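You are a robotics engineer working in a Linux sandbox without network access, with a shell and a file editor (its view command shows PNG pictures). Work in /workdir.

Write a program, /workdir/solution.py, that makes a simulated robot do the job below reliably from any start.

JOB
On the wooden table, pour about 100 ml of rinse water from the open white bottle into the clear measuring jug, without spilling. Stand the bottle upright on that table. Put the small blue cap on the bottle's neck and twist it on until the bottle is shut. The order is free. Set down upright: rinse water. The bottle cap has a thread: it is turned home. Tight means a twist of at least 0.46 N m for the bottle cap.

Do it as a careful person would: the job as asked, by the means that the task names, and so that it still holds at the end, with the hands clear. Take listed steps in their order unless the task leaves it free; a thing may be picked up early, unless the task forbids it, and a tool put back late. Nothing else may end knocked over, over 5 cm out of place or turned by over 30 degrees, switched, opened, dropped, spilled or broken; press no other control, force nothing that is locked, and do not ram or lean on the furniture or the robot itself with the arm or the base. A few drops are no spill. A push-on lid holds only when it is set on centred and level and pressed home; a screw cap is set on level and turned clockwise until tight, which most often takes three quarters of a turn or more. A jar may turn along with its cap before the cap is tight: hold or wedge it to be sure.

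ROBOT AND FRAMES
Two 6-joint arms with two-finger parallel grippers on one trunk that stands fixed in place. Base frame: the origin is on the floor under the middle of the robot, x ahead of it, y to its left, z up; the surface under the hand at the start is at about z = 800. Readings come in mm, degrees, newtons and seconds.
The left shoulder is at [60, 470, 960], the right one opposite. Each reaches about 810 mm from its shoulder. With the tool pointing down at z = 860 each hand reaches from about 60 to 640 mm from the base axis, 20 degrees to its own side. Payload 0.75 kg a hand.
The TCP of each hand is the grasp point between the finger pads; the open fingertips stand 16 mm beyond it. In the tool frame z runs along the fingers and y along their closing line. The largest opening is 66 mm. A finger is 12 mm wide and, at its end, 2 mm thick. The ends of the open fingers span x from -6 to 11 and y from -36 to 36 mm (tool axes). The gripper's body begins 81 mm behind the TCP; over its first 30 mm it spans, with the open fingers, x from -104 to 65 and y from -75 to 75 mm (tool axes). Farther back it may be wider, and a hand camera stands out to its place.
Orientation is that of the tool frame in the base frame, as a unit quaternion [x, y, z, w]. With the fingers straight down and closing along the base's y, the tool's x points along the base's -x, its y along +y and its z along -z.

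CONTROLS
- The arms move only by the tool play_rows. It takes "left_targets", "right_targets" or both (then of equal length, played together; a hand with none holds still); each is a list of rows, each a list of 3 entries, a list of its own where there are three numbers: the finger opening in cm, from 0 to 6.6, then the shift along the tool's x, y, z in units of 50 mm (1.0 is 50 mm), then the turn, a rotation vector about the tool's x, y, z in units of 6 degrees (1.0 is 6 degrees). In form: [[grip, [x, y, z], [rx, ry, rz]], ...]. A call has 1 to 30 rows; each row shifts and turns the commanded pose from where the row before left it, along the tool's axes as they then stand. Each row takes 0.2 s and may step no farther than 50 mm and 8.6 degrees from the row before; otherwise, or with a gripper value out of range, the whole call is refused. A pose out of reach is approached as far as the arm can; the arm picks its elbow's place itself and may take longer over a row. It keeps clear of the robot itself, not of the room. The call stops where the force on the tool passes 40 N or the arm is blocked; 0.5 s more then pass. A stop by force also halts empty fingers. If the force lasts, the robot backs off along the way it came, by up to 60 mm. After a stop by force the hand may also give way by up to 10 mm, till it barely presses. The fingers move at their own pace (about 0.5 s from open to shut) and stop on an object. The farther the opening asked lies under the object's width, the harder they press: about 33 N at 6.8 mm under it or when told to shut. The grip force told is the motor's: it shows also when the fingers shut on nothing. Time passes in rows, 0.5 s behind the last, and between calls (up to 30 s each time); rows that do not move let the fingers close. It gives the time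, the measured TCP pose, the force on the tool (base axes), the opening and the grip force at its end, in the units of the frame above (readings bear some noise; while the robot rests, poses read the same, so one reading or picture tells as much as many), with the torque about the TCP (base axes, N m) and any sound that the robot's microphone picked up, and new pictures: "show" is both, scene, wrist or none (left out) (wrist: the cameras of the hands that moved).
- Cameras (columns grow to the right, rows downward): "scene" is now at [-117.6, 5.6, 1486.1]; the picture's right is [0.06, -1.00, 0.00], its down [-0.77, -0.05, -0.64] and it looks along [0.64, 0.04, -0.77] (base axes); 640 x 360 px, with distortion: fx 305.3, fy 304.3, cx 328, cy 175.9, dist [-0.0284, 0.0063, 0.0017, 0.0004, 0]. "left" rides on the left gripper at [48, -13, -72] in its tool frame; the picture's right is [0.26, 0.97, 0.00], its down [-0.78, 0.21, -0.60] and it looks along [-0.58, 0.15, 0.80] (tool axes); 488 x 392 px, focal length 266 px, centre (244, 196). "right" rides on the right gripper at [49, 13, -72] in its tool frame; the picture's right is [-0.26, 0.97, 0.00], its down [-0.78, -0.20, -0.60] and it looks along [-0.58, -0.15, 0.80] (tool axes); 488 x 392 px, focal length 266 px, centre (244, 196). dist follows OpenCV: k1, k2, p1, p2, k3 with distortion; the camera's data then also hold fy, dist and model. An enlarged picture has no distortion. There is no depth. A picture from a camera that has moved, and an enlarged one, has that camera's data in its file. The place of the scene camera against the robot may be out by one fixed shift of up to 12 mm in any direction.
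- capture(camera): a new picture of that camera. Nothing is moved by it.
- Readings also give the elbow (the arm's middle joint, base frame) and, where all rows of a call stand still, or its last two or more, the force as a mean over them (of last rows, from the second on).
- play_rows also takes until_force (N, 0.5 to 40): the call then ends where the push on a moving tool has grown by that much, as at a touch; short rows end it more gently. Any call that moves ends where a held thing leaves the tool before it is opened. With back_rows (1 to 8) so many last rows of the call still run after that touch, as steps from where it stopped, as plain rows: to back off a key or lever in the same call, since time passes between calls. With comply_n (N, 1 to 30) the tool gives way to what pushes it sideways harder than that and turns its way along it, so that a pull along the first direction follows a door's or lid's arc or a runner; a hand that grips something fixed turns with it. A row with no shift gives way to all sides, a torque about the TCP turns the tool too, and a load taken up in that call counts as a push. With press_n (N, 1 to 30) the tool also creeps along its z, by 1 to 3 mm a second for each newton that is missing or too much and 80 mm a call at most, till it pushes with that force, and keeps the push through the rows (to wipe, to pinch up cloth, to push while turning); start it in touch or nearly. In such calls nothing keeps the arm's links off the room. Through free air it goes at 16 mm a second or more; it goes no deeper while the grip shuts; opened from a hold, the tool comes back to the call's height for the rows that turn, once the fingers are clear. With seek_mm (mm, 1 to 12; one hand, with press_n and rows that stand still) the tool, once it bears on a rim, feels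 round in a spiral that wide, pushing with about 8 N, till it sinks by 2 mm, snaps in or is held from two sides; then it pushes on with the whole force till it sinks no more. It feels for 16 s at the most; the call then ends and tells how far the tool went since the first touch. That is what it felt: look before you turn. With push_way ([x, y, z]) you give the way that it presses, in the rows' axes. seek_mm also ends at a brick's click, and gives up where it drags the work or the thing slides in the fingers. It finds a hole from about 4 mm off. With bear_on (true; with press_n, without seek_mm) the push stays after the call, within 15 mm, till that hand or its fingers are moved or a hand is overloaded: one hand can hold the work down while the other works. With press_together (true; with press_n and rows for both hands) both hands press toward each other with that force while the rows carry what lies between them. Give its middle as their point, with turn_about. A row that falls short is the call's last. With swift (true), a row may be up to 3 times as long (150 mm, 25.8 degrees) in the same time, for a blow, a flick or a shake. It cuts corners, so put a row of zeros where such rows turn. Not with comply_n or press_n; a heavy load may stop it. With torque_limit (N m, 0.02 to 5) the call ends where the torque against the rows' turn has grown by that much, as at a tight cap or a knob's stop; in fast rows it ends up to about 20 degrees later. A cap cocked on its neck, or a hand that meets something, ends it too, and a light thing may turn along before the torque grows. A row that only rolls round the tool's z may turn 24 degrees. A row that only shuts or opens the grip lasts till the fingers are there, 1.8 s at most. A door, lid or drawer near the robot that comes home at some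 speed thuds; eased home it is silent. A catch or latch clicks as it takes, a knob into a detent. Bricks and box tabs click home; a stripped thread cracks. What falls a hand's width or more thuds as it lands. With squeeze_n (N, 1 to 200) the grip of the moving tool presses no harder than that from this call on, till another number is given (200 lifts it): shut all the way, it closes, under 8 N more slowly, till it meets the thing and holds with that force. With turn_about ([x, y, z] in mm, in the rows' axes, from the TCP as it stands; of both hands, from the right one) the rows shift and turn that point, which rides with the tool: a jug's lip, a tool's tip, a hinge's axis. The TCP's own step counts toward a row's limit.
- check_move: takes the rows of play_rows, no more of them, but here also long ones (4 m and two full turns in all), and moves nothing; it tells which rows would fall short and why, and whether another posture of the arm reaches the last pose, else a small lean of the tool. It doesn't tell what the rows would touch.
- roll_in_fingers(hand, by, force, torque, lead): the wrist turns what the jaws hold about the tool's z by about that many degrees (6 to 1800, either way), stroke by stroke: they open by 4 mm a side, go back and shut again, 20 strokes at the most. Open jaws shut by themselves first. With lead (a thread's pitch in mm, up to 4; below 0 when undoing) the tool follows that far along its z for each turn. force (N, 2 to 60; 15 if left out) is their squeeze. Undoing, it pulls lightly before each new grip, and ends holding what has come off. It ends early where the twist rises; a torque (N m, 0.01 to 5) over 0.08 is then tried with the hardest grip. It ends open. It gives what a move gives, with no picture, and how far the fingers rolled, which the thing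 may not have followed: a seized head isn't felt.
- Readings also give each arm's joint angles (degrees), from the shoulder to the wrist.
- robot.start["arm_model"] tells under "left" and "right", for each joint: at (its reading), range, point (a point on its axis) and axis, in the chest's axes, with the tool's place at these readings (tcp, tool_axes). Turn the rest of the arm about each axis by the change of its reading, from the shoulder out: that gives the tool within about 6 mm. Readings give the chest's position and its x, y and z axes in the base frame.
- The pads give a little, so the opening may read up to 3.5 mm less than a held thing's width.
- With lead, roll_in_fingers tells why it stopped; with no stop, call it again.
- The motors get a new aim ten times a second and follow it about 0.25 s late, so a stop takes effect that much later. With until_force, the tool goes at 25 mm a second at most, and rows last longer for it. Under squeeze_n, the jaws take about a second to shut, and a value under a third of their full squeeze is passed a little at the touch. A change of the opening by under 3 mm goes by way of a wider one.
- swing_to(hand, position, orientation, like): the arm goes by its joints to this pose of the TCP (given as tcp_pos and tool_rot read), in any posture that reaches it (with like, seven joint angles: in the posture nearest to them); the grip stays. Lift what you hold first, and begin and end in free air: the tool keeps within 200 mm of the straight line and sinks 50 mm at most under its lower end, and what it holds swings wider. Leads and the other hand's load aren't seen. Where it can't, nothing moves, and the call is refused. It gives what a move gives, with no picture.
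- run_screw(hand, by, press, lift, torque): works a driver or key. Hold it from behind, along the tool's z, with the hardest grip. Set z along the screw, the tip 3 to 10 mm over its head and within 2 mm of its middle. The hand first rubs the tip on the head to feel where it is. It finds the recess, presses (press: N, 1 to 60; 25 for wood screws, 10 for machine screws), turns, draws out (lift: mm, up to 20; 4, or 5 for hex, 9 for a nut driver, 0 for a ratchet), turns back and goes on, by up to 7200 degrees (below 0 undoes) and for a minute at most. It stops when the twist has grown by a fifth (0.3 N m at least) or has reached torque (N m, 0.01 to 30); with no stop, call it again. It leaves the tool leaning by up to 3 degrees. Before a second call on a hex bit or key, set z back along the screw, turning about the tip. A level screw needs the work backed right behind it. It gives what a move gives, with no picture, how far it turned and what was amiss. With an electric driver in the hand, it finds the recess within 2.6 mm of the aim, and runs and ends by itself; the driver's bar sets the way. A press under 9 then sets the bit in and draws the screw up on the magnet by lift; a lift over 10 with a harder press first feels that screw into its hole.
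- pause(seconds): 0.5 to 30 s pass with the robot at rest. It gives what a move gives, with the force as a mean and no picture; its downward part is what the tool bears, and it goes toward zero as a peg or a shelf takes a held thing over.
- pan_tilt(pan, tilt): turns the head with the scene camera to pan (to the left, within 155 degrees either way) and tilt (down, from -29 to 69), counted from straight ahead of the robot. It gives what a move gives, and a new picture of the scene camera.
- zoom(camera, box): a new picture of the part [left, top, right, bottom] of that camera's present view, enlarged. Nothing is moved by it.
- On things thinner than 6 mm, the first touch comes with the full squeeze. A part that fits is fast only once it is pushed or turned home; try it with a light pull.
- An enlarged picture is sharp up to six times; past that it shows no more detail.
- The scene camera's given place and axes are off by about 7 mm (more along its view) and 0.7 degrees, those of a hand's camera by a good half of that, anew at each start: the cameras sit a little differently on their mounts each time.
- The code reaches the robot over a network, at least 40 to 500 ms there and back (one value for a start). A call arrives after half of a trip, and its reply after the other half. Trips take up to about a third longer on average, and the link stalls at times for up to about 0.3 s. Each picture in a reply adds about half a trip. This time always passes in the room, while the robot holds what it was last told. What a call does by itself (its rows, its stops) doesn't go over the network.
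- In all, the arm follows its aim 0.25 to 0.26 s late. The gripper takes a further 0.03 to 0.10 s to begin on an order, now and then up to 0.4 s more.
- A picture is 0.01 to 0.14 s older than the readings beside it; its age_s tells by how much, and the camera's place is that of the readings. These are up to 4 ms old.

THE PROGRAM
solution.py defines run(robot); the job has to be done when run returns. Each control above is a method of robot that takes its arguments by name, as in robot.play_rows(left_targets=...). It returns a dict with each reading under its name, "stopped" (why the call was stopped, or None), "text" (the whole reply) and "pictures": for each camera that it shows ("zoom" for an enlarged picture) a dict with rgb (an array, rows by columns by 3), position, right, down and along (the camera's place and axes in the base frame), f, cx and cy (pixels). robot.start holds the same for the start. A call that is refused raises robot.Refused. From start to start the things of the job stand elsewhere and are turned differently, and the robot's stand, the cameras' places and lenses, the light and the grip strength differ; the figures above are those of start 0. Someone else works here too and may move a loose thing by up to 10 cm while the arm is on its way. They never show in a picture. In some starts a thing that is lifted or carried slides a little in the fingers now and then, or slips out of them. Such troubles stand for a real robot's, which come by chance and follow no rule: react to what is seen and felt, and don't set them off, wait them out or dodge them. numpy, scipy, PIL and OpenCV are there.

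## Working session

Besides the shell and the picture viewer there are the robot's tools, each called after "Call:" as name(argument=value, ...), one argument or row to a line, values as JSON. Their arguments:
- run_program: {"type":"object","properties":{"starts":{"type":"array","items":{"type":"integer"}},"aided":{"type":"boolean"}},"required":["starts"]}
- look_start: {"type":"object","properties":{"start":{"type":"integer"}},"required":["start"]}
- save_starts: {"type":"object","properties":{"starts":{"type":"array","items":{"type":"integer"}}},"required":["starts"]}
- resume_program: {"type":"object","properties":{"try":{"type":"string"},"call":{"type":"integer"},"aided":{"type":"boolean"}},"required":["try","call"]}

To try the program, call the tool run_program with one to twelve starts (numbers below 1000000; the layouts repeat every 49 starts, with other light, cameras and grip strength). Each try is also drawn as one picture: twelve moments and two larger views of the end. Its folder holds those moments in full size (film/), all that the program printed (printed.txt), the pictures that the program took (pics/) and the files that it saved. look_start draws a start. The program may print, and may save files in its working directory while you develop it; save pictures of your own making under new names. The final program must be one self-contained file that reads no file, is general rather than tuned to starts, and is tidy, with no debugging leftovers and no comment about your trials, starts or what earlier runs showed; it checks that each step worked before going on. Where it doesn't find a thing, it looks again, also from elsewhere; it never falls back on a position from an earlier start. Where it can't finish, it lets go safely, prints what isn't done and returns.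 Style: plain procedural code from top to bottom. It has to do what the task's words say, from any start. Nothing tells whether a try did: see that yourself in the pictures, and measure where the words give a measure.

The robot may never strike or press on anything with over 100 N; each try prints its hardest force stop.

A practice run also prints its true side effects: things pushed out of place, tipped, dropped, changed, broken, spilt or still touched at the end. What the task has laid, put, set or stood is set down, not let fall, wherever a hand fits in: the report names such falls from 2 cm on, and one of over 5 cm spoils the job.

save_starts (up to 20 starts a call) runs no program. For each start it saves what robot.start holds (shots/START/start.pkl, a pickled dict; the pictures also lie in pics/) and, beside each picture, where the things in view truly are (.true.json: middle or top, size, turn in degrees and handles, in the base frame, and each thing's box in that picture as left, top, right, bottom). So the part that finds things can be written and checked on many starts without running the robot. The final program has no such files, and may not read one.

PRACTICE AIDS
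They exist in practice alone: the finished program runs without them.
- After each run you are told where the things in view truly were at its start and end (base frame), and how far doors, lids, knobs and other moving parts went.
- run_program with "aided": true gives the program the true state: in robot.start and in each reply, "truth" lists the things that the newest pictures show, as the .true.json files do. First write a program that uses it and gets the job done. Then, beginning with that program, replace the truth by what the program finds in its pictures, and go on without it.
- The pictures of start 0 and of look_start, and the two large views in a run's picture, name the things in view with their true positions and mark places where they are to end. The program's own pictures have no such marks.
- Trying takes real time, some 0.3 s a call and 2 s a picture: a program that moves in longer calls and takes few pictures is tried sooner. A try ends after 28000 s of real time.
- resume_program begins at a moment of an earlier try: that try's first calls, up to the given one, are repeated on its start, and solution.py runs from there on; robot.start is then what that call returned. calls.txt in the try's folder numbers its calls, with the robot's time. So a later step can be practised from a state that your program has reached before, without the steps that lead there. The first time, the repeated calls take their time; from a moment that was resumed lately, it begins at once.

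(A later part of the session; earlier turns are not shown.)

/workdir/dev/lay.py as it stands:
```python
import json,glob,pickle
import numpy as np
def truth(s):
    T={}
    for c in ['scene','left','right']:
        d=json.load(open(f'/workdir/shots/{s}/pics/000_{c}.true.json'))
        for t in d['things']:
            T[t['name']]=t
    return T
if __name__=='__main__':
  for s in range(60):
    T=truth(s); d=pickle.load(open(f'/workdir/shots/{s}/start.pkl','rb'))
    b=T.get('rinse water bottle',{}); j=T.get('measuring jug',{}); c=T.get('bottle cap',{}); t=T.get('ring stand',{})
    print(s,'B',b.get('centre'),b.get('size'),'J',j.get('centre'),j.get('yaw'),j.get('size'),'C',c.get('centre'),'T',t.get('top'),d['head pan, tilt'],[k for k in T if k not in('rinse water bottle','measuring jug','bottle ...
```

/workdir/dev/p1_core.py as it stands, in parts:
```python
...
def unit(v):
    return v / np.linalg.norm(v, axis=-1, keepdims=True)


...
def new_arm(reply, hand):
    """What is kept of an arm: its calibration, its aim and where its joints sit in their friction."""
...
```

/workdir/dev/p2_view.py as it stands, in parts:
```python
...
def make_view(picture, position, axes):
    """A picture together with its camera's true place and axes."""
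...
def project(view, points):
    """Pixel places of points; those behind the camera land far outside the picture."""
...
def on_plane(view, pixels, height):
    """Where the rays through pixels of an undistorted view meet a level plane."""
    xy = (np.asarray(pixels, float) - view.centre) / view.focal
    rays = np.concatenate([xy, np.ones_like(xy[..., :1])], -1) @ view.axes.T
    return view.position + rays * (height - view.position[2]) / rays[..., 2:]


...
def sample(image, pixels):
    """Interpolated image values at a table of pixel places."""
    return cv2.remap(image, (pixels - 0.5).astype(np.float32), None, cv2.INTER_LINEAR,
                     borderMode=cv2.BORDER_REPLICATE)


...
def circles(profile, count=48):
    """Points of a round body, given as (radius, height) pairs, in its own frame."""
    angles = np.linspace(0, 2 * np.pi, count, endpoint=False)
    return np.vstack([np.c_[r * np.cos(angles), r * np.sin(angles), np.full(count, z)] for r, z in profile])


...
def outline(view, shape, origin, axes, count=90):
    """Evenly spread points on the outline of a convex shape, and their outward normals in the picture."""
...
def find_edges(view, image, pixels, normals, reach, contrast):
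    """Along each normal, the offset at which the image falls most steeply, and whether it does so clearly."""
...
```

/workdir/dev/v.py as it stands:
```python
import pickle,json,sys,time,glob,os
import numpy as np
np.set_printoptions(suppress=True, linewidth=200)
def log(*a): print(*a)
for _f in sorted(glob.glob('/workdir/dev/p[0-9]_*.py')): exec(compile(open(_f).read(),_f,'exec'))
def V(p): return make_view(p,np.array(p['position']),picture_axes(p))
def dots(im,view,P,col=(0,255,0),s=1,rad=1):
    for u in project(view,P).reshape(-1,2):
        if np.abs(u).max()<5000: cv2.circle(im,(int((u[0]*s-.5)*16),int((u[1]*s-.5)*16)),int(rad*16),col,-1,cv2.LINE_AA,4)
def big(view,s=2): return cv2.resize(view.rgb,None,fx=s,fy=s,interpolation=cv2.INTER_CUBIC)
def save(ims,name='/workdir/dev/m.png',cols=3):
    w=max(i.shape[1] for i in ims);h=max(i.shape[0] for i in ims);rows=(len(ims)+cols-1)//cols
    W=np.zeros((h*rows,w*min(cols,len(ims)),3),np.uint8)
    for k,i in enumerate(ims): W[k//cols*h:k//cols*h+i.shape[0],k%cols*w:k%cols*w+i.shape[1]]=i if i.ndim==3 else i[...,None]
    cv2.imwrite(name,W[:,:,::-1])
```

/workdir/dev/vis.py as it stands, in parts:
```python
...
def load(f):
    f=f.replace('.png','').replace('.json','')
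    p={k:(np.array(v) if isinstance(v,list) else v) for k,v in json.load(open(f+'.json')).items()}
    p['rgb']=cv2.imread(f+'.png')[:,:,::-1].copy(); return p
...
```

View /workdir/dev/m.png

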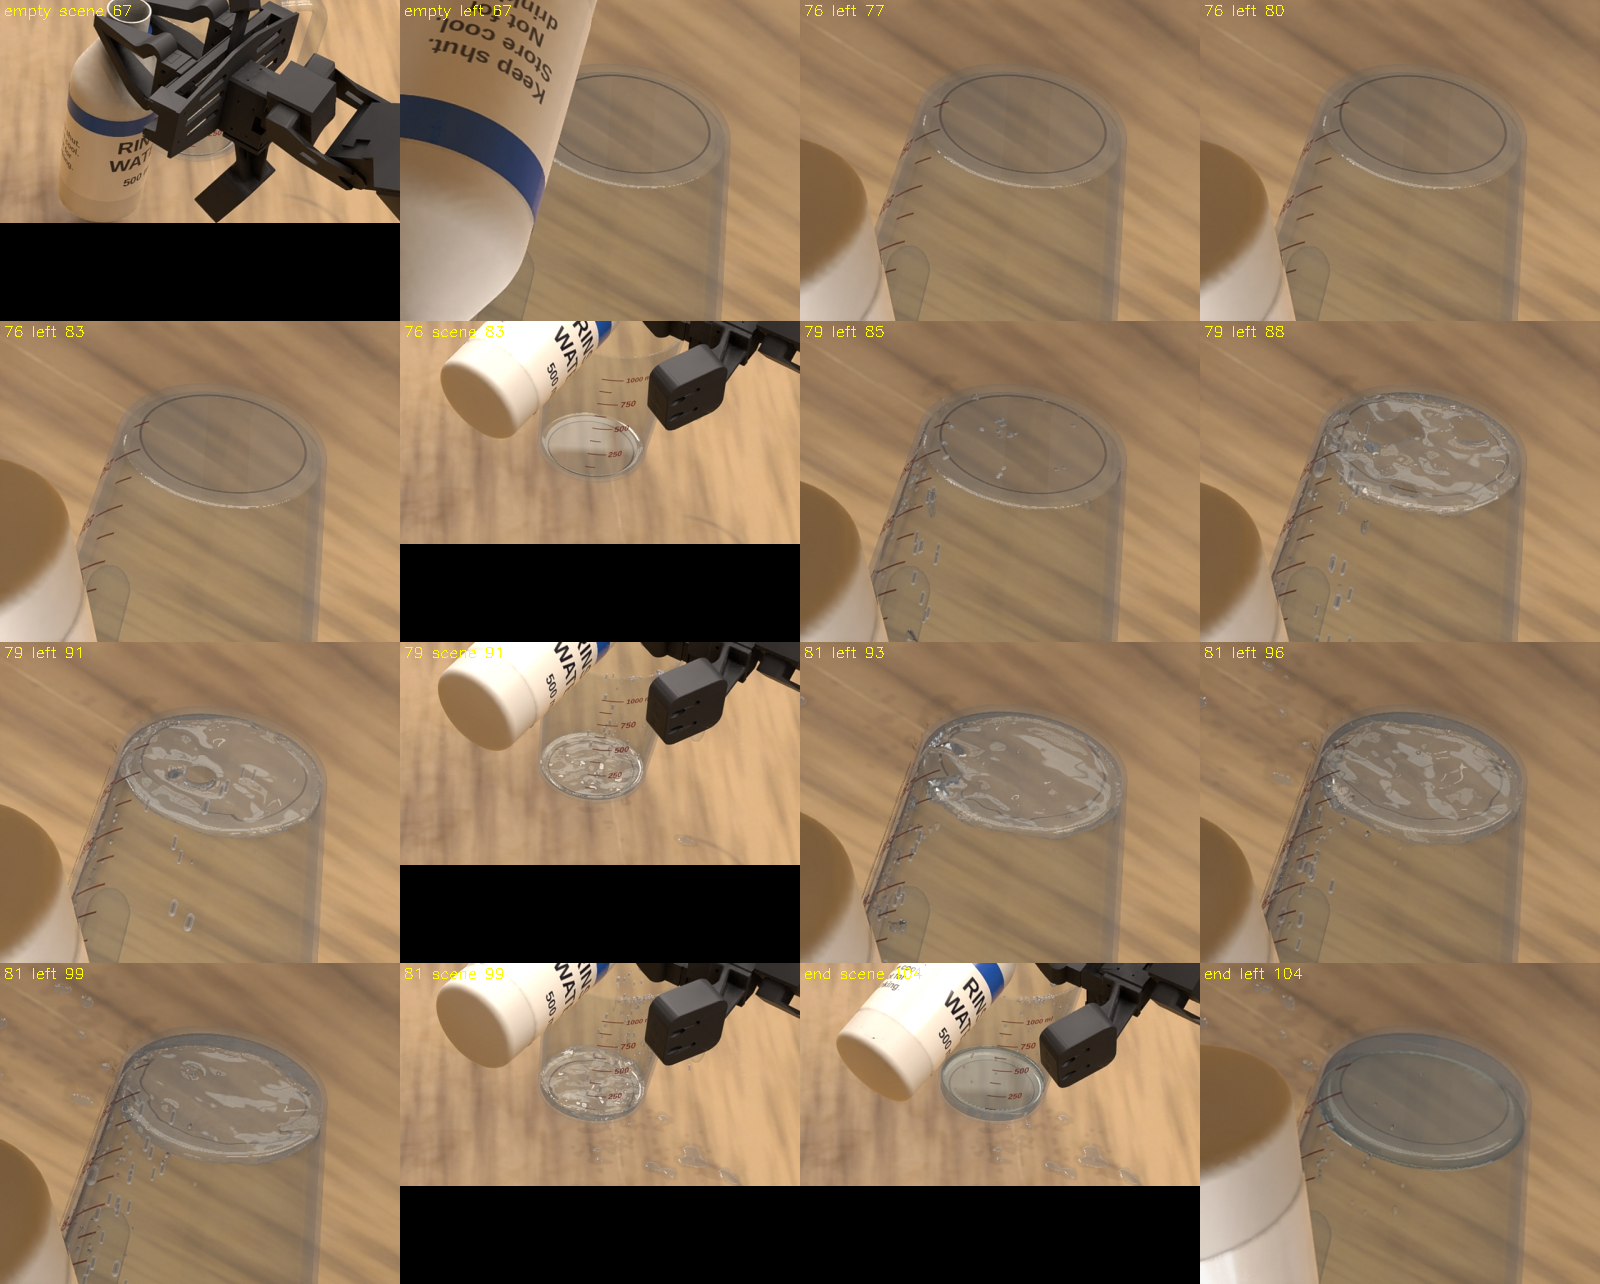

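View /workdir/dev/m1.png

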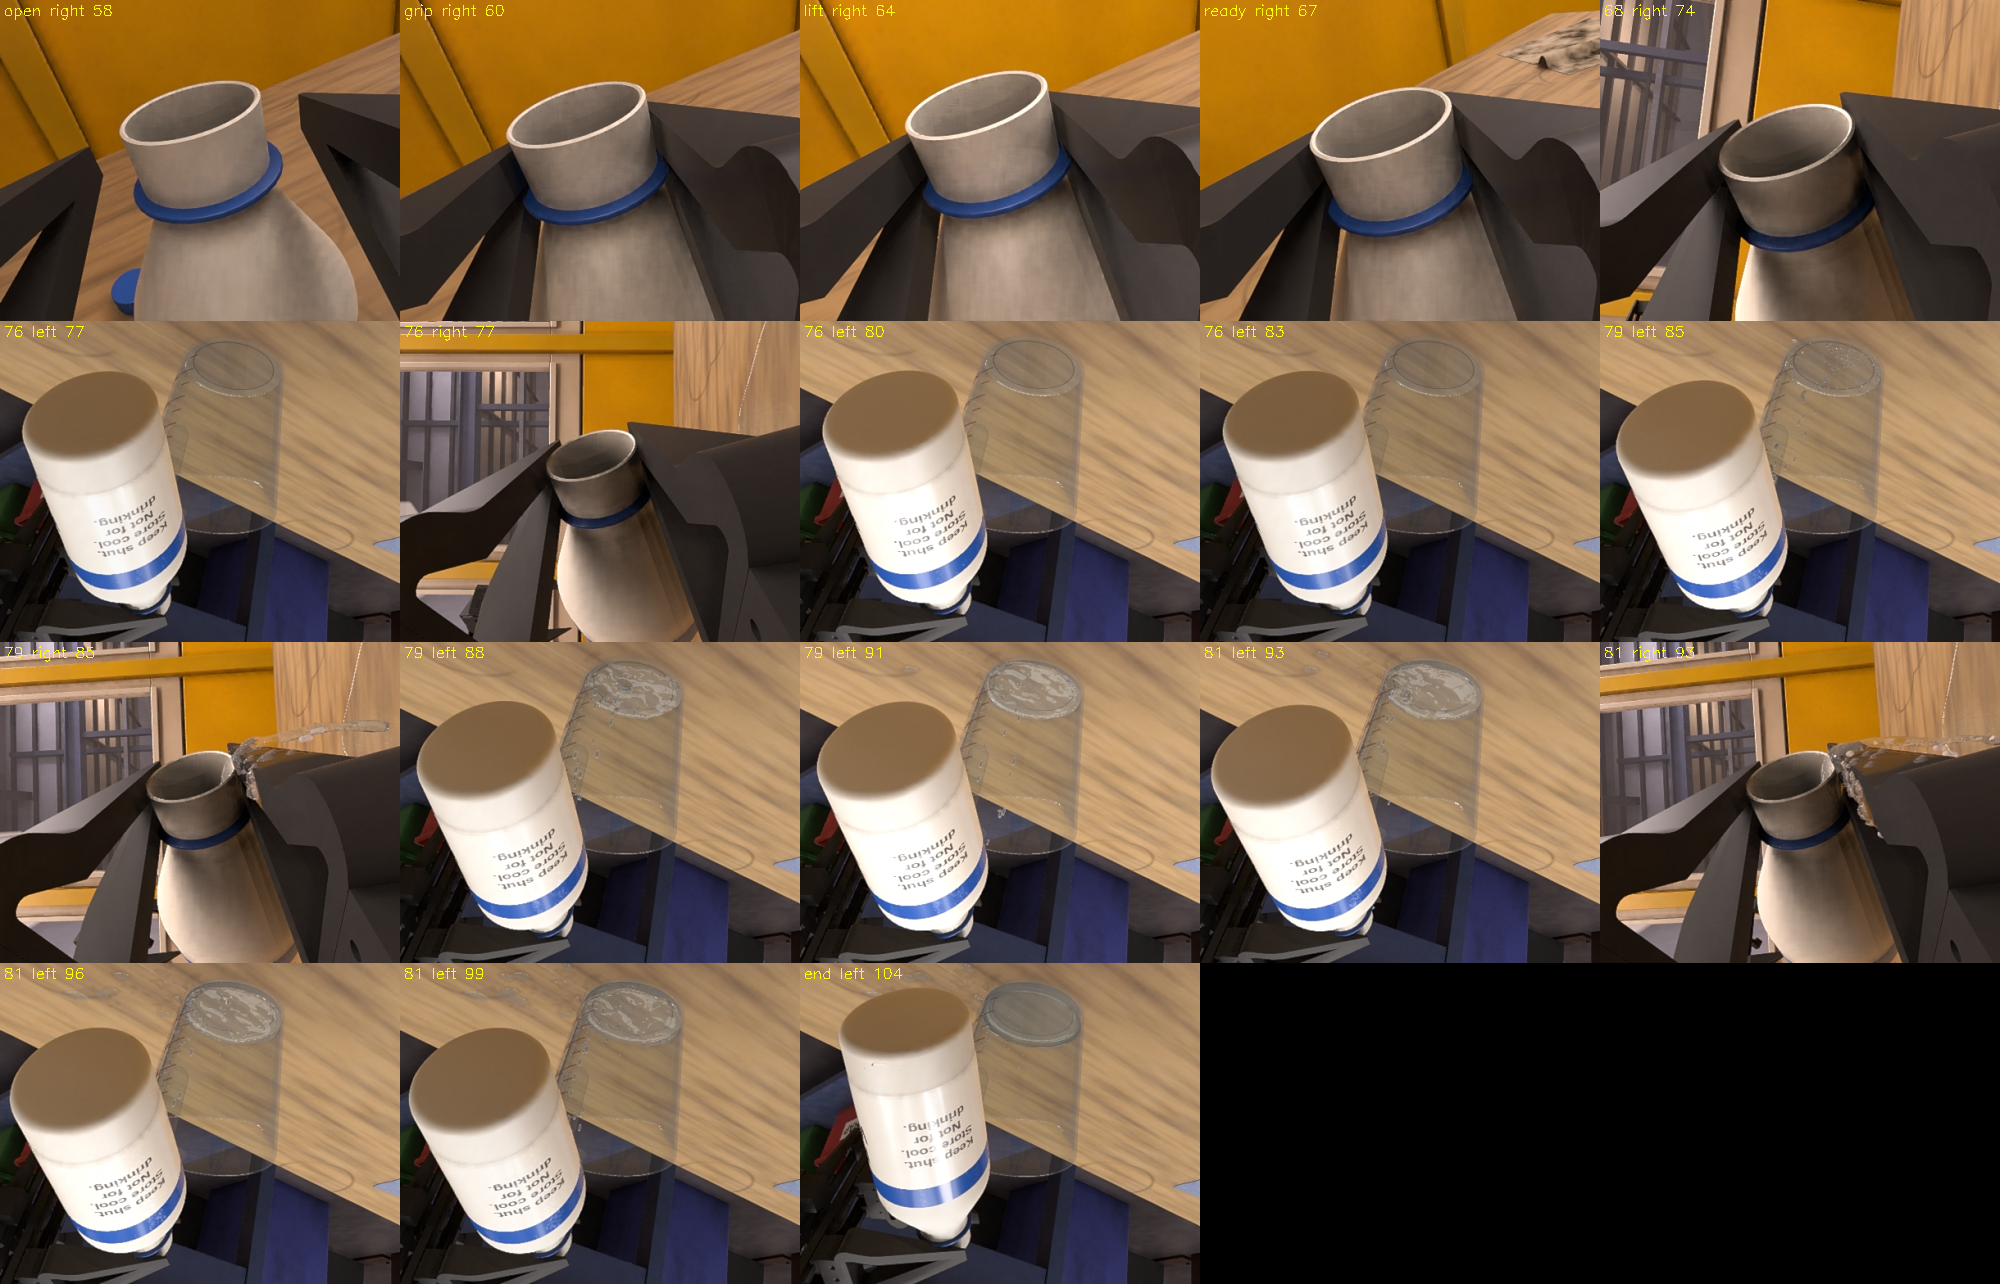

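```bash
cd /workdir; for d in 010_start0 011_start0 012_start0 013_start0 014_start0; do echo == $d; grep -v settle runs/$d/printed.txt | cut -c1-170 | head -24; done
```

```text
== 010_start0
go lag [-0.1  0.3  0.3  0.1 -0.3 -0.8] [0.7, 2.3, 6.1]
wait lag [-0.1  0.2  0.1  0.5 -0.3 -0.8] [-1.4, -1.4, 2.1]
wait lag [ 0.   0.1  0.   0.5 -0.3 -0.8] [-1.8, -1.3, 1.1]
all1 lag [ 0.1  0.3  0.6  1.2 -0.4 -1. ] [2.3, -0.2, 4.3]
all-1 lag [-0.3 -2.2 -0.3  0.1 -0.4 -0.6] [0.5, 0.9, -6.6]
all1 lag [ 0.3  0.5 -0.1  0.9  0.1 -0.7] [2.3, 1.1, 5.2]
step lag [-0.1  0.1 -0.4  0.9 -0.2 -1. ] [-7.4, -5.7, -0.4]
step lag [-0.1 -0.2 -0.6  0.2 -0.2 -0.6] [-7.8, -7.6, -0.7]
step lag [ 0.  -0.5 -0.6  0.7 -0.3 -1.1] [-6.8, -4.1, -2.4]
step lag [ 0.1 -0.8 -0.4  1.3 -0.5 -1.5] [-5.9, -3.4, -4.4]
step lag [ 0.2 -1.1 -0.3  1.1 -0.1 -1.6] [-5.2, -3.3, -2.7]
step lag [ 0.  -1.4 -0.3  1.3 -0.4 -1.6] [-3.0, -2.0, -5.9]
step lag [ 0.1 -1.7 -0.3  1.1 -0.6 -1. ] [-1.6, -0.2, -6.0]
step lag [ 0.2 -2.  -0.6  1.1 -0.3 -1.3] [0.9, 1.6, -6.2]
wait lag [ 0.2 -1.7 -0.3  1.1 -0.2 -1.3] [3.2, 4.2, -5.8]
far1 lag [ 0.1  0.4 -1.1 -0.9  0.1  0.4] [-21.1, -21.9, -2.9]
far-1 lag [ 0.2 -4.4  4.5 -3.6 -2.2  3.5] [17.2, 16.9, 1.7]
far1 lag [ 0.2 -0.1  0.8 -1.1 -0.5  1.1] [-3.5, -5.9, 2.1]
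near1 lag [ 0.1 -0.9  0.4 -0.4 -0.4  0.9] [11.5, 5.8, -0.7]
near-1 lag [ 0.5 -1.1  0.5 -1.  -1.6  0.7] [0.9, 0.8, -6.0]
near1 lag [ 0.6  0.8  0.3 -0.5 -0.5  0.9] [0.0, -0.8, 3.6]
== 011_start0
[ 454.17965779   90.79423165 1026.55578779]
before right t 58.1 p [463.1  35.6 973. ] z [ 0.408  0.913 -0.023] x [0.01  0.021 1.   ] q [  45.1   35.8   93.6  -31.7  -42.5 -156. ] F [2.2, 2.8, -0.1] T [0.26, -0.08, 
lifted right t 62.0 p [ 463.4   35.6 1013.9] z [0.409 0.913 0.005] x [-0.001 -0.005  1.   ] q [  45.1   31.8   92.8  -33.5  -39.9 -152.9] F [5.9, 2.9, -13.3] T [-0.19, 0.
{'name': 'rinse water bottle', 'centre': [463.0, 39.0, 935.0], 'size': [72.0, 72.0, 188.0], 'yaw': -25.0, 'tilt': 2, 'foot_top_z': [839.0, 1030.0]}
 right t 66.2 p [ 621.2  -57.8 1106.8] z [0.767 0.642 0.004] x [ 0.007 -0.014  1.   ] q [  34.8   31.4   73.8  -18.5  -16.2 -161.3] F [-18.5, -13.0, -7.1] T [0.12, -0.33,
 right t 69.6 p [ 694.7 -137.7 1076.5] z [0.766 0.643 0.001] x [ 0.443 -0.529  0.724] q [ 22.9  38.6  67.  -48.7 -23.  -90. ] F [-18.4, -7.2, -2.3] T [-0.41, 0.06, -0.31]
55 right t 73.5 p [ 704.4 -147.5 1044. ] z [ 0.766  0.643 -0.002] x [ 0.528 -0.626  0.574] q [ 21.5  41.9  67.3 -45.7 -26.3 -82.5] F [2.3, 1.0, 0.9] T [-0.74, -0.11, -0.2
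[{'name': 'rinse water bottle', 'centre': [655.0, -91.0, 993.0], 'size': [72.0, 72.0, 188.0], 'yaw': -50.0, 'tilt': 54, 'foot_top_z': [907.0, 1078.0]}, {'name': 'measurin
60 right t 76.8 p [ 703.3 -150.5 1036.9] z [ 0.768  0.641 -0.006] x [ 0.558 -0.664  0.498] q [ 21.3  41.9  68.6 -44.2 -27.1 -79.1] F [6.0, 4.2, -5.2] T [-0.53, -0.25, -0.
[{'name': 'rinse water bottle', 'centre': [651.0, -90.0, 992.0], 'size': [72.0, 72.0, 188.0], 'yaw': -50.0, 'tilt': 59, 'foot_top_z': [912.0, 1073.0]}, {'name': 'measurin
65 right t 80.0 p [ 702.7 -148.1 1023.8] z [ 0.762  0.647 -0.014] x [ 0.591 -0.687  0.423] q [ 21.4  43.   68.9 -43.6 -28.  -75.2] F [-3.2, -1.5, 0.5] T [-0.73, -0.13, -0
[{'name': 'rinse water bottle', 'centre': [647.0, -86.0, 985.0], 'size': [72.0, 72.0, 188.0], 'yaw': -51.0, 'tilt': 64, 'foot_top_z': [911.0, 1059.0]}, {'name': 'measurin
69 right t 83.1 p [ 702.7 -150.7 1023.5] z [0.767 0.641 0.002] x [ 0.601 -0.72   0.345] q [ 21.3  43.   69.6 -41.  -29.  -72.9] F [11.0, 5.6, -7.2] T [-0.39, -0.34, -0.03
[{'name': 'rinse water bottle', 'centre': [647.0, -85.0, 992.0], 'size': [72.0, 72.0, 188.0], 'yaw': -49.0, 'tilt': 69, 'foot_top_z': [924.0, 1061.0]}, {'name': 'measurin
72 right t 86.0 p [ 702.6 -149.7 1024.7] z [0.764 0.645 0.001] x [ 0.613 -0.726  0.31 ] q [ 21.3  43.   69.3 -41.9 -28.9 -69.9] F [-9.0, -4.4, -7.7] T [-0.22, -0.58, 0.17
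[{'name': 'rinse water bottle', 'centre': [645.0, -84.0, 997.0], 'size': [72.0, 72.0, 188.0], 'yaw': -49.0, 'tilt': 71, 'foot_top_z': [931.0, 1063.0]}, {'name': 'measurin
75 right t 89.0 p [ 703.7 -150.4 1025. ] z [ 0.768  0.641 -0.003] x [ 0.619 -0.74   0.261] q [ 21.3  43.   69.1 -41.9 -28.4 -66.9] F [-7.8, -4.9, -7.4] T [-0.47, -0.65, 0
[{'name': 'rinse water bottle', 'centre': [646.0, -83.0, 1002.0], 'size': [72.0, 72.0, 188.0], 'yaw': -49.0, 'tilt': 74, 'foot_top_z': [940.0, 1063.0]}, {'name': 'measuri
78 right t 92.2 p [ 702.4 -148.6 1026.2] z [0.767 0.642 0.004] x [ 0.628 -0.751  0.203] q [ 21.5  42.9  69.3 -41.1 -28.7 -64.2] F [12.8, 4.0, -6.3] T [-0.42, -0.64, 0.2] 
[{'name': 'rinse water bottle', 'centre': [644.0, -80.0, 1008.0], 'size': [72.0, 72.0, 188.0], 'yaw': -47.0, 'tilt': 77, 'foot_top_z': [951.0, 1065.0]}, {'name': 'measuri
81 right t 95.0 p [ 702.6 -148.6 1025.8] z [ 0.767  0.642 -0.001] x [ 0.635 -0.758  0.149] q [ 21.5  42.9  69.2 -41.5 -28.4 -60.7] F [-4.2, -1.2, -4.4] T [-0.36, -0.38, 0
[{'name': 'rinse water bottle', 'centre': [643.0, -80.0, 1012.0], 'size': [72.0, 72.0, 188.0], 'yaw': -48.0, 'tilt': 80, 'foot_top_z': [960.0, 1063.0]}, {'name': 'measuri
84 right t 97.9 p [ 703.6 -150.5 1025.1] z [0.768 0.641 0.001] x [ 0.637 -0.764  0.102] q [ 21.3  43.   69.2 -41.5 -28.6 -58. ] F [-6.3, -1.8, 0.1] T [-0.68, -0.12, -0.12
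[{'name': 'rinse water bottle', 'centre': [644.0, -81.0, 1016.0], 'size': [72.0, 72.0, 188.0], 'yaw': -46.0, 'tilt': 83, 'foot_top_z': [968.0, 1064.0]}, {'name': 'measuri
== 012_start0
grip t 65.0 tcp [463.   32.8 970.4] obj in tool [-76.4  -1.7   3.5] tilt 0 yaw -25.0 tooltilt 0.2 op 31.7 32.7 None 
lift t 67.0 tcp [462.   33.6 970.4] obj in tool [-76.3  -1.4   5.4] tilt 1 yaw -25.0 tooltilt 1.7 op 31.7 33.2 None 
lift t 69.6 tcp [ 462.    32.2 1005.2] obj in tool [-76.2  -1.7   6.1] tilt 1 yaw -25.0 tooltilt 0.8 op 31.7 33.0 None 
lift t 71.7 tcp [ 462.8   33.3 1010.7] obj in tool [-75.5  -1.7   6. ] tilt 1 yaw -25.0 tooltilt 2.2 op 31.7 32.4 None 
STOP stopped in row 8 (right hand): the force on the tool passed its limit at 40 N (the readings are from after the stop) (hand on the other arm); the commanded pose is n
lift t 73.9 tcp [ 462.9   34.5 1009.7] obj in tool [-76.5  -1.5   6.2] tilt 2 yaw -25.0 tooltilt 3.7 op 31.7 33.2 stopped in row 8 (right hand): the force on the tool pas
carry t 75.9 tcp [ 496.2   14.5 1011.7] obj in tool [-76.6  -1.5   4.8] tilt 0 yaw -30.0 tooltilt 1.4 op 31.5 33.1 None 
carry t 78.0 tcp [ 532.1   -3.  1025.8] obj in tool [-75.7  -2.7   4.7] tilt 0 yaw -36.0 tooltilt 1.6 op 31.5 33.0 None 
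carry t 80.0 tcp [ 563.3  -21.3 1052.8] obj in tool [-74.7  -2.3   4.4] tilt 1 yaw -41.0 tooltilt 1.1 op 31.5 33.3 None 
carry t 82.1 tcp [ 591.8  -39.3 1082.5] obj in tool [-74.5  -2.2   3.7] tilt 2 yaw -46.0 tooltilt 0.2 op 31.5 33.1 None 
carry t 83.9 tcp [ 622.   -58.5 1109.9] obj in tool [-78.9  -1.4   1.2] tilt 3 yaw -52.0 tooltilt 0.8 op 29.8 32.6 None 
45 t 87.4 tcp [ 695.6 -139.8 1080.7] obj in tool [-85.   -2.1  -1.7] tilt 43 yaw -51.0 tooltilt 44.0 op 28.5 32.8 None 
60 t 91.8 tcp [ 702.2 -147.2 1029.9] obj in tool [-85.   -1.6  -2. ] tilt 59 yaw -49.0 tooltilt 59.4 op 28.5 33.7 None 
68 t 95.3 tcp [ 702.  -147.3 1018.2] obj in tool [-85.   -1.3  -2.1] tilt 68 yaw -49.0 tooltilt 68.3 op 28.5 33.1 None 
72 t 98.2 tcp [ 703.5 -151.1 1013.4] obj in tool [-86.4  -1.   -2.3] tilt 72 yaw -50.0 tooltilt 72.3 op 28.5 32.8 None 
75 t 101.3 tcp [ 703.9 -149.3 1015.7] obj in tool [-86.9  -1.7  -1.9] tilt 74 yaw -49.0 tooltilt 75.1 op 28.5 33.3 None 
78 t 104.4 tcp [ 704.3 -149.8 1017.1] obj in tool [-86.8  -1.2  -2.3] tilt 77 yaw -47.0 tooltilt 77.9 op 28.5 32.9 None 
81 t 107.7 tcp [ 702.2 -149.9 1010.9] obj in tool [-87.4  -0.5  -1.7] tilt 80 yaw -52.0 tooltilt 81.2 op 28.5 32.7 None 
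84 t 110.8 tcp [ 702.5 -150.5 1013.5] obj in tool [-87.4  -0.5  -2. ] tilt 84 yaw -48.0 tooltilt 84.8 op 28.5 32.8 None 
== 013_start0
lift t 52.8 tcp [462.3  36.  989.9] obj in tool [-78.9  -1.4   2.3] tilt 1 yaw -25.0 tooltilt 2.1 op 30.2 33.3 None 
carry t 61.4 tcp [371.6  79.1 989.1] obj in tool [-80.1  -0.8   4. ] tilt 1 yaw -19.0 tooltilt 0.1 op 30.2 32.5 None 
down t 63.3 tcp [370.9  80.2 979.6] obj in tool [-79.6  -0.5   3.5] tilt 2 yaw -19.0 tooltilt 0.4 op 30.2 33.0 None 
 right t 63.3 p [370.9  80.2 979.6] z [0.313 0.95  0.002] x [ 0.006 -0.004  1.   ] q [  55.4   33.    98.7  -23.7  -44.3 -162.1] F [-0.6, -0.6, 2.3] T [-0.41, 0.14, 0.03]
down t 64.7 tcp [371.4  80.  973.9] obj in tool [-78.9  -0.5   4. ] tilt 2 yaw -19.0 tooltilt 0.1 op 30.2 33.3 None 
 right t 64.7 p [371.4  80.  973.9] z [0.312 0.95  0.   ] x [ 0.002 -0.001  1.   ] q [  55.3   33.7   98.7  -23.7  -44.9 -162.6] F [-2.3, -1.7, 2.0] T [-0.31, 0.27, -0.16
down t 66.2 tcp [370.9  79.9 973.8] obj in tool [-78.8  -1.4   3.2] tilt 2 yaw -19.0 tooltilt 0.5 op 30.2 33.0 None 
 right t 66.2 p [370.9  79.9 973.8] z [0.31  0.951 0.009] x [-0.006 -0.008  1.   ] q [  55.3   33.9   98.8  -23.5  -45.7 -163.1] F [2.4, 2.0, 4.4] T [-0.46, 0.09, -0.01] 
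down t 67.8 tcp [370.2  80.3 973.8] obj in tool [-78.9   0.4   2.1] tilt 2 yaw -19.0 tooltilt 1.4 op 30.2 33.2 None 
 right t 67.8 p [370.2  80.3 973.8] z [0.31  0.95  0.025] x [-0.01  -0.023  1.   ] q [  55.4   34.3   98.8  -22.9  -46.9 -163.6] F [-0.4, -2.2, 8.3] T [-0.38, 0.21, -0.02
open t 69.5 tcp [369.7  80.8 968.8] obj in tool [-74.9   1.6   4.8] tilt 0 yaw -19.0 tooltilt 0.9 op 65.7 0.1 None 
wall 32.122563123703
low t 76.6 tcp [373.6  84.1 952.8] obj in tool [-58.8  -1.2   1.9] tilt 0 yaw -19.0 tooltilt 0.3 op 65.7 0.0 None 
hold t 78.2 tcp [374.1  83.7 952.7] obj in tool [-58.7  -2.4   2.2] tilt 1 yaw -19.0 tooltilt 0.7 op 47.3 31.9 None 
 right t 78.2 p [374.1  83.7 952.7] z [ 0.313  0.95  -0.006] x [-0.009  0.009  1.   ] q [  55.3   36.9   97.5  -23.   -46.4 -164.4] F [-0.4, -0.1, -1.0] T [-0.17, 0.06, -
hold t 80.9 tcp [374.1  84.1 954.4] obj in tool [-59.4  -2.4   1.6] tilt 2 yaw -20.0 tooltilt 0.8 op 47.1 31.1 None 
 right t 80.9 p [374.1  84.1 954.4] z [ 0.312  0.95  -0.003] x [-0.012  0.007  1.   ] q [  55.3   36.8   97.4  -23.1  -46.4 -164.4] F [2.3, 1.6, 0.0] T [-0.11, 0.01, -0.0
STOP stopped in row 2 (left hand): the force on the tool passed its limit at 40 N (the readings are from after the stop); the commanded pose is now the measured one
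cap t 103.0 tcp [420.4 181.3 817.8] obj in tool [-56.3  61.6  -1.3] tilt 90 yaw -78.0 tooltilt 89.8 op 0.0 25.7 None 
cap t 108.6 tcp [ 421.6  211.9 1042.9] obj in tool [-73.4  38.4 224. ] tilt 90 yaw 96.0 tooltilt 89.8 op 0.0 25.6 None 
cap t 118.2 tcp [ 359.4   57.9 1022.5] obj in tool [ 17.3 197.3 204. ] tilt 90 yaw 96.0 tooltilt 89.8 op 0.0 25.4 None 
wall 82.51198267936707
== 014_start0
cap t 74.1 tcp [419.3 179.9 820.2] obj in tool [ 0.  -2.1 12.2] tilt 0 yaw -90.0 tooltilt 89.8 op 36.3 33.4 None 
cap t 80.4 tcp [ 328.2  300.2 1062.7] obj in tool [ 0.2 -0.2 15.7] tilt 4 yaw -143.0 tooltilt 89.5 op 36.0 32.9 None 
lift t 82.2 tcp [462.8  35.5 988.2] obj in tool [-78.2  -1.5   2.9] tilt 1 yaw -25.0 tooltilt 2.4 op 30.2 33.4 None 
carry t 90.8 tcp [371.4  79.4 987.9] obj in tool [-83.9  -2.5   3.3] tilt 2 yaw -20.0 tooltilt 0.3 op 28.8 32.8 None 
down t 93.1 tcp [368.8  81.3 978.4] obj in tool [-83.5  -0.7   2.4] tilt 3 yaw -20.0 tooltilt 0.9 op 28.8 32.7 None 
open t 94.7 tcp [368.9  80.9 978.2] obj in tool [-84.3  -2.1   6.4] tilt 0 yaw -20.0 tooltilt 0.9 op 65.7 0.1 None 
wall 60.51371145248413
low t 102.5 tcp [368.5  88.9 949.2] obj in tool [-55.2   0.5   0.2] tilt 0 yaw -20.0 tooltilt 0.0 op 65.7 0.1 None 
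hold t 104.2 tcp [368.9  89.2 951. ] obj in tool [-57.   -1.1  -0.7] tilt 0 yaw -19.0 tooltilt 0.4 op 49.4 32.9 None 
hold t 107.0 tcp [369.2  89.5 951.4] obj in tool [-57.4  -1.2  -1. ] tilt 0 yaw -19.0 tooltilt 0.3 op 49.4 32.8 None 
cap t 117.2 tcp [ 367.5   88.9 1016.4] obj in tool [-0.4 -0.9 14.4] tilt 10 yaw -153.0 tooltilt 89.9 op 36.0 32.7 None 
 t 117.2 tcp [369.1  89.5 951. ] obj in tool [-57.   -1.5   0. ] tilt 0 yaw -19.0 tooltilt 0.3 op 49.2 33.0 None 
wall 86.72033047676086
```

```bash
cd /workdir/dev; python3 - <<'EOF'
from v import *
L=pickle.load(open('../runs/027_start0/log.pkl','rb'))
def VV(l): return make_view(dict(rgb=l[2],f=l[5][0],fy=l[5][1],cx=l[6][0],cy=l[6][1]),l[3],l[4])
ims=[]
for i in (13,32):
    v=VV(L[i]); ims.append(cv2.resize(v.rgb[40:300,120:440],None,fx=2.5,fy=2.5,interpolation=cv2.INTER_CUBIC))
for i in (14,31):
    v=VV(L[i]); ims.append(cv2.resize(v.rgb[80:280,200:446],None,fx=3.25,fy=3.25,interpolation=cv2.INTER_CUBIC))
save(ims,cols=2)
EOF
```

```text
(no output)
```

View /workdir/dev/m.png

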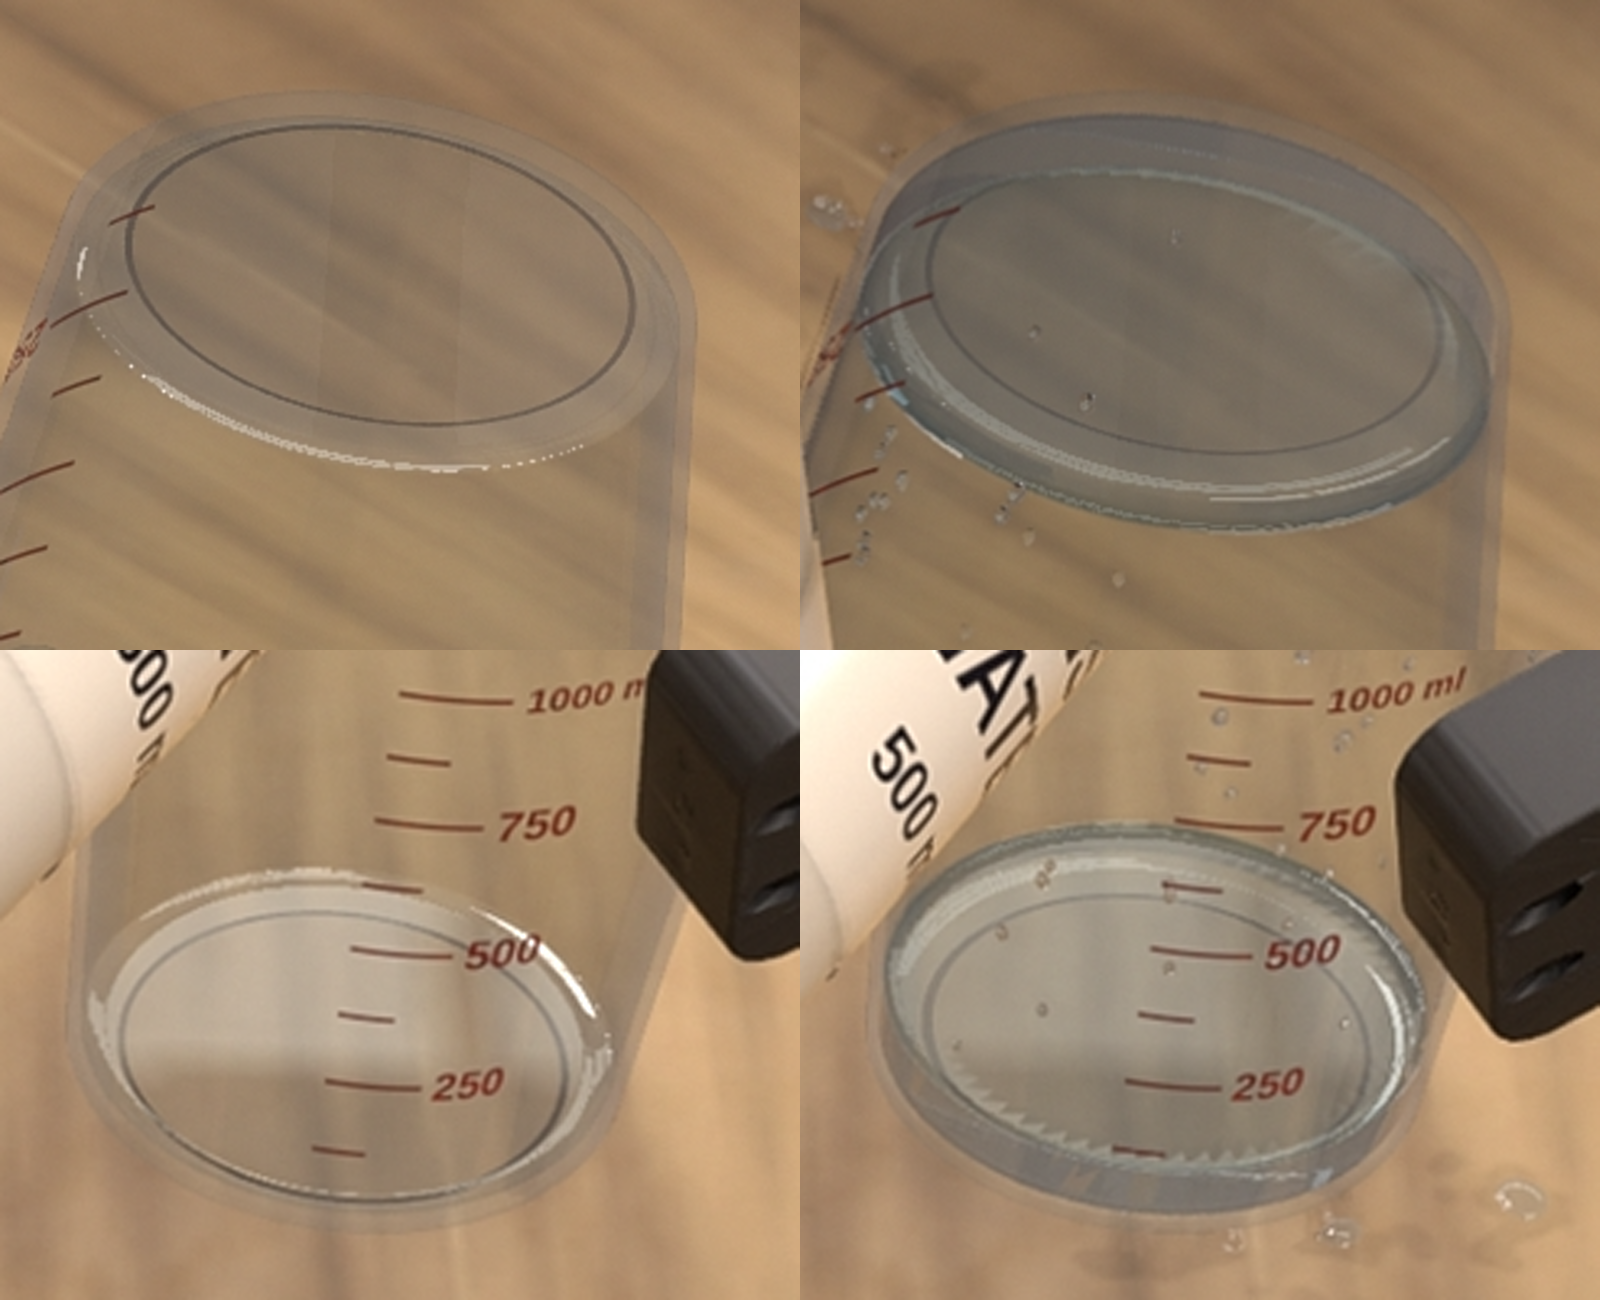

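```bash
cd /workdir/dev; cat > t10.py <<'EOF'
from v import *
L=pickle.load(open('../runs/027_start0/log.pkl','rb'))
def VV(l): return make_view(dict(rgb=l[2],f=l[5][0],fy=l[5][1],cx=l[6][0],cy=l[6][1]),l[3],l[4])
def ridge(v,c,r,z,reach=5):
    a=np.linspace(0,2*np.pi,120,endpoint=False); P=lambda rr:np.c_[c[0]+rr*np.cos(a),c[1]+rr*np.sin(a),0*a+z]
    rs=np.arange(-reach,reach+.01,.1); g=np.log(v.soft[...,1]+5)
    vals=np.stack([sample(g,project(v,P(r+d))[None])[0] for d in rs],1)
    d=vals[:,12:-12]-(vals[:,:-24]+vals[:,24:])/2; k=d.argmin(1); return P(r+rs[12:-12][k]),d.min(1)
for i in (13,14):
    v=VV(L[i]); c=np.array([717.,-157]); r=40
    if i==14: c=on_plane(v,[200+345/3.25,80+(1055-650)/3.25],801)[:2]
    else: c=on_plane(v,[120+380/2.5,40+275/2.5],801)[:2]
    for it in range(3):
        P,d=ridge(v,c,r,801); s=least_squares(lambda x:np.hypot(*(P[:,:2]-x[:2]).T)-x[2],[*c,r],loss='cauchy',f_scale=.3); c,r=s.x[:2],s.x[2]
    print(L[i][1],c,r,np.median(abs(s.fun)),np.median(d),'elev',np.degrees(np.arcsin(unit(v.position-np.r_[c,800])[2])))
    if i==14:
        for k,(u,w) in enumerate([(338,1152),(372,1086),(367,1018),(400,954),(393,887),(428,825),(419,761),(455,699)]):
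            px=[200+u/3.25,80+(w-650)/3.25]; zs=np.arange(800,950,.05); Q=np.array([on_plane(v,px,z) for z in zs[::10]]); rr=np.hypot(*(Q[:,:2]-c).T)
            f=rr-(49+(Q[:,2]-800)*11/145); j=np.where((f[:-1]<0)&(f[1:]>0))[0]; print(125*(k+1),(Q[j,2]-800).round(1))
    # radial profile of blueness for the outer silhouette sides
    w=VV(L[32 if i==13 else 31]); im=np.clip((w.blue+.45)*500,0,255).astype(np.uint8)
    for zf in (2,3,4):
        def shape(x): return circles([(x[2]-2,zf),(x[2],zf+2),(x[2]+(x[3]-zf-2)*.075,x[3])],120)
        x=np.array([*c,46,15.])
        for reach in (8,4,3):
            o=np.r_[x[:2],800]; pts,nr=outline(w,shape(x),o,np.eye(3),120); px=project(w,o+pts); off,cl=find_edges(w,w.blue,px,nr,reach,.02); fo=px+nr*off[:,None]
            top=(pts[:,2]-zf-2)/(x[3]-zf-2); rad=np.hypot(*pts[:,:2].T)
            def res(y):
                Q=np.c_[y[:2]+pts[:,:2]/rad[:,None]*(rad+y[2]-x[2])[:,None],800+pts[:,2]+np.clip(top,0,1)*(y[3]-x[3])]
                return np.sum((project(w,Q)-fo)*nr,1)[cl]
            s=least_squares(res,x,loss='cauchy',f_scale=.5); x=s.x
        print('  zf',zf,x.round(2),np.median(abs(s.fun)).round(2),cl.mean())
    save([im],'m%d.png'%(i-13))
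EOF
python3 t10.py; python3 -c "
import cv2,numpy as np
a=cv2.imread('m0.png');b=cv2.imread('m1.png');cv2.imwrite('m.png',np.hstack([a[:358],b]))"
```

```text
left [ 720.84863439 -149.53441824] 39.91091158903405 0.09600402663301111 -0.17687964 elev 34.61712298293302
  zf 2 [ 722.59 -151.18   48.35   14.04] 0.34 0.9583333333333334
  zf 3 [ 721.73 -150.01   48.22   15.  ] 0.35 0.9583333333333334
  zf 4 [ 720.85 -148.83   48.08   15.97] 0.35 0.975
scene [ 717.97876126 -152.21384315] 39.8655448136941 0.18885107823821556 -0.10810614 elev 38.89808688484995
125 [20.5]
250 [36.5]
375 [51.5]
500 [66.5]
625 [80.5]
750 [94.5]
875 [107.5]
1000 [120.5]
  zf 2 [ 718.71 -152.18   47.13   15.06] 0.28 0.9083333333333333
  zf 3 [ 717.52 -151.99   47.11   15.95] 0.26 0.9166666666666666
  zf 4 [ 716.29 -151.77   47.05   16.92] 0.26 0.9166666666666666
```

View /workdir/dev/m.png

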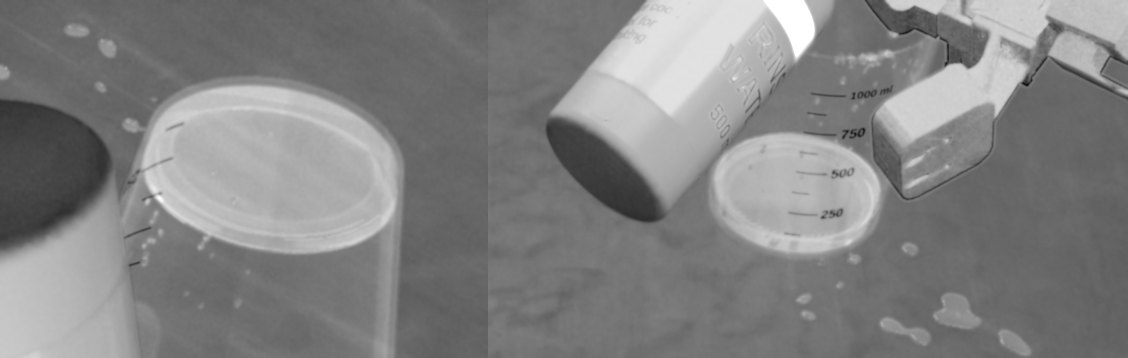

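```bash
cd /workdir
cd dev; python3 - <<'EOF'
from v import *
ims=[]
for s,h in ((0,'left'),(0,'right'),(3,'left'),(3,'right'),(8,'left'),(8,'right')):
    d=pickle.load(open(f'/workdir/shots/{s}/start.pkl','rb')); a=new_arm(d,h); v=make_view(d['pictures'][h],a.eye,a.eye_axes)
    im=np.clip(255*(big(v,3)/255.)**.6,0,255).astype(np.uint8); w=d[h+'_opening']/2
    dots(im,v,[[x,y,16] for x in (-6,6) for y in (-w,w)],s=3,rad=2)
    ims.append(im[330:900,250:1250]); print(a.eye.round(1),w)
save(ims,cols=2)
EOF
```

```text
[ 49.2 -13.4 -72.6] 32.9
[ 48.7  13.7 -73. ] 33.05
[ 47.8 -13.4 -72.5] 33.0
[ 49.7  11.8 -73.2] 32.9
[ 48.7 -13.6 -72.4] 33.0
[ 49.8  13.3 -73. ] 32.9
```

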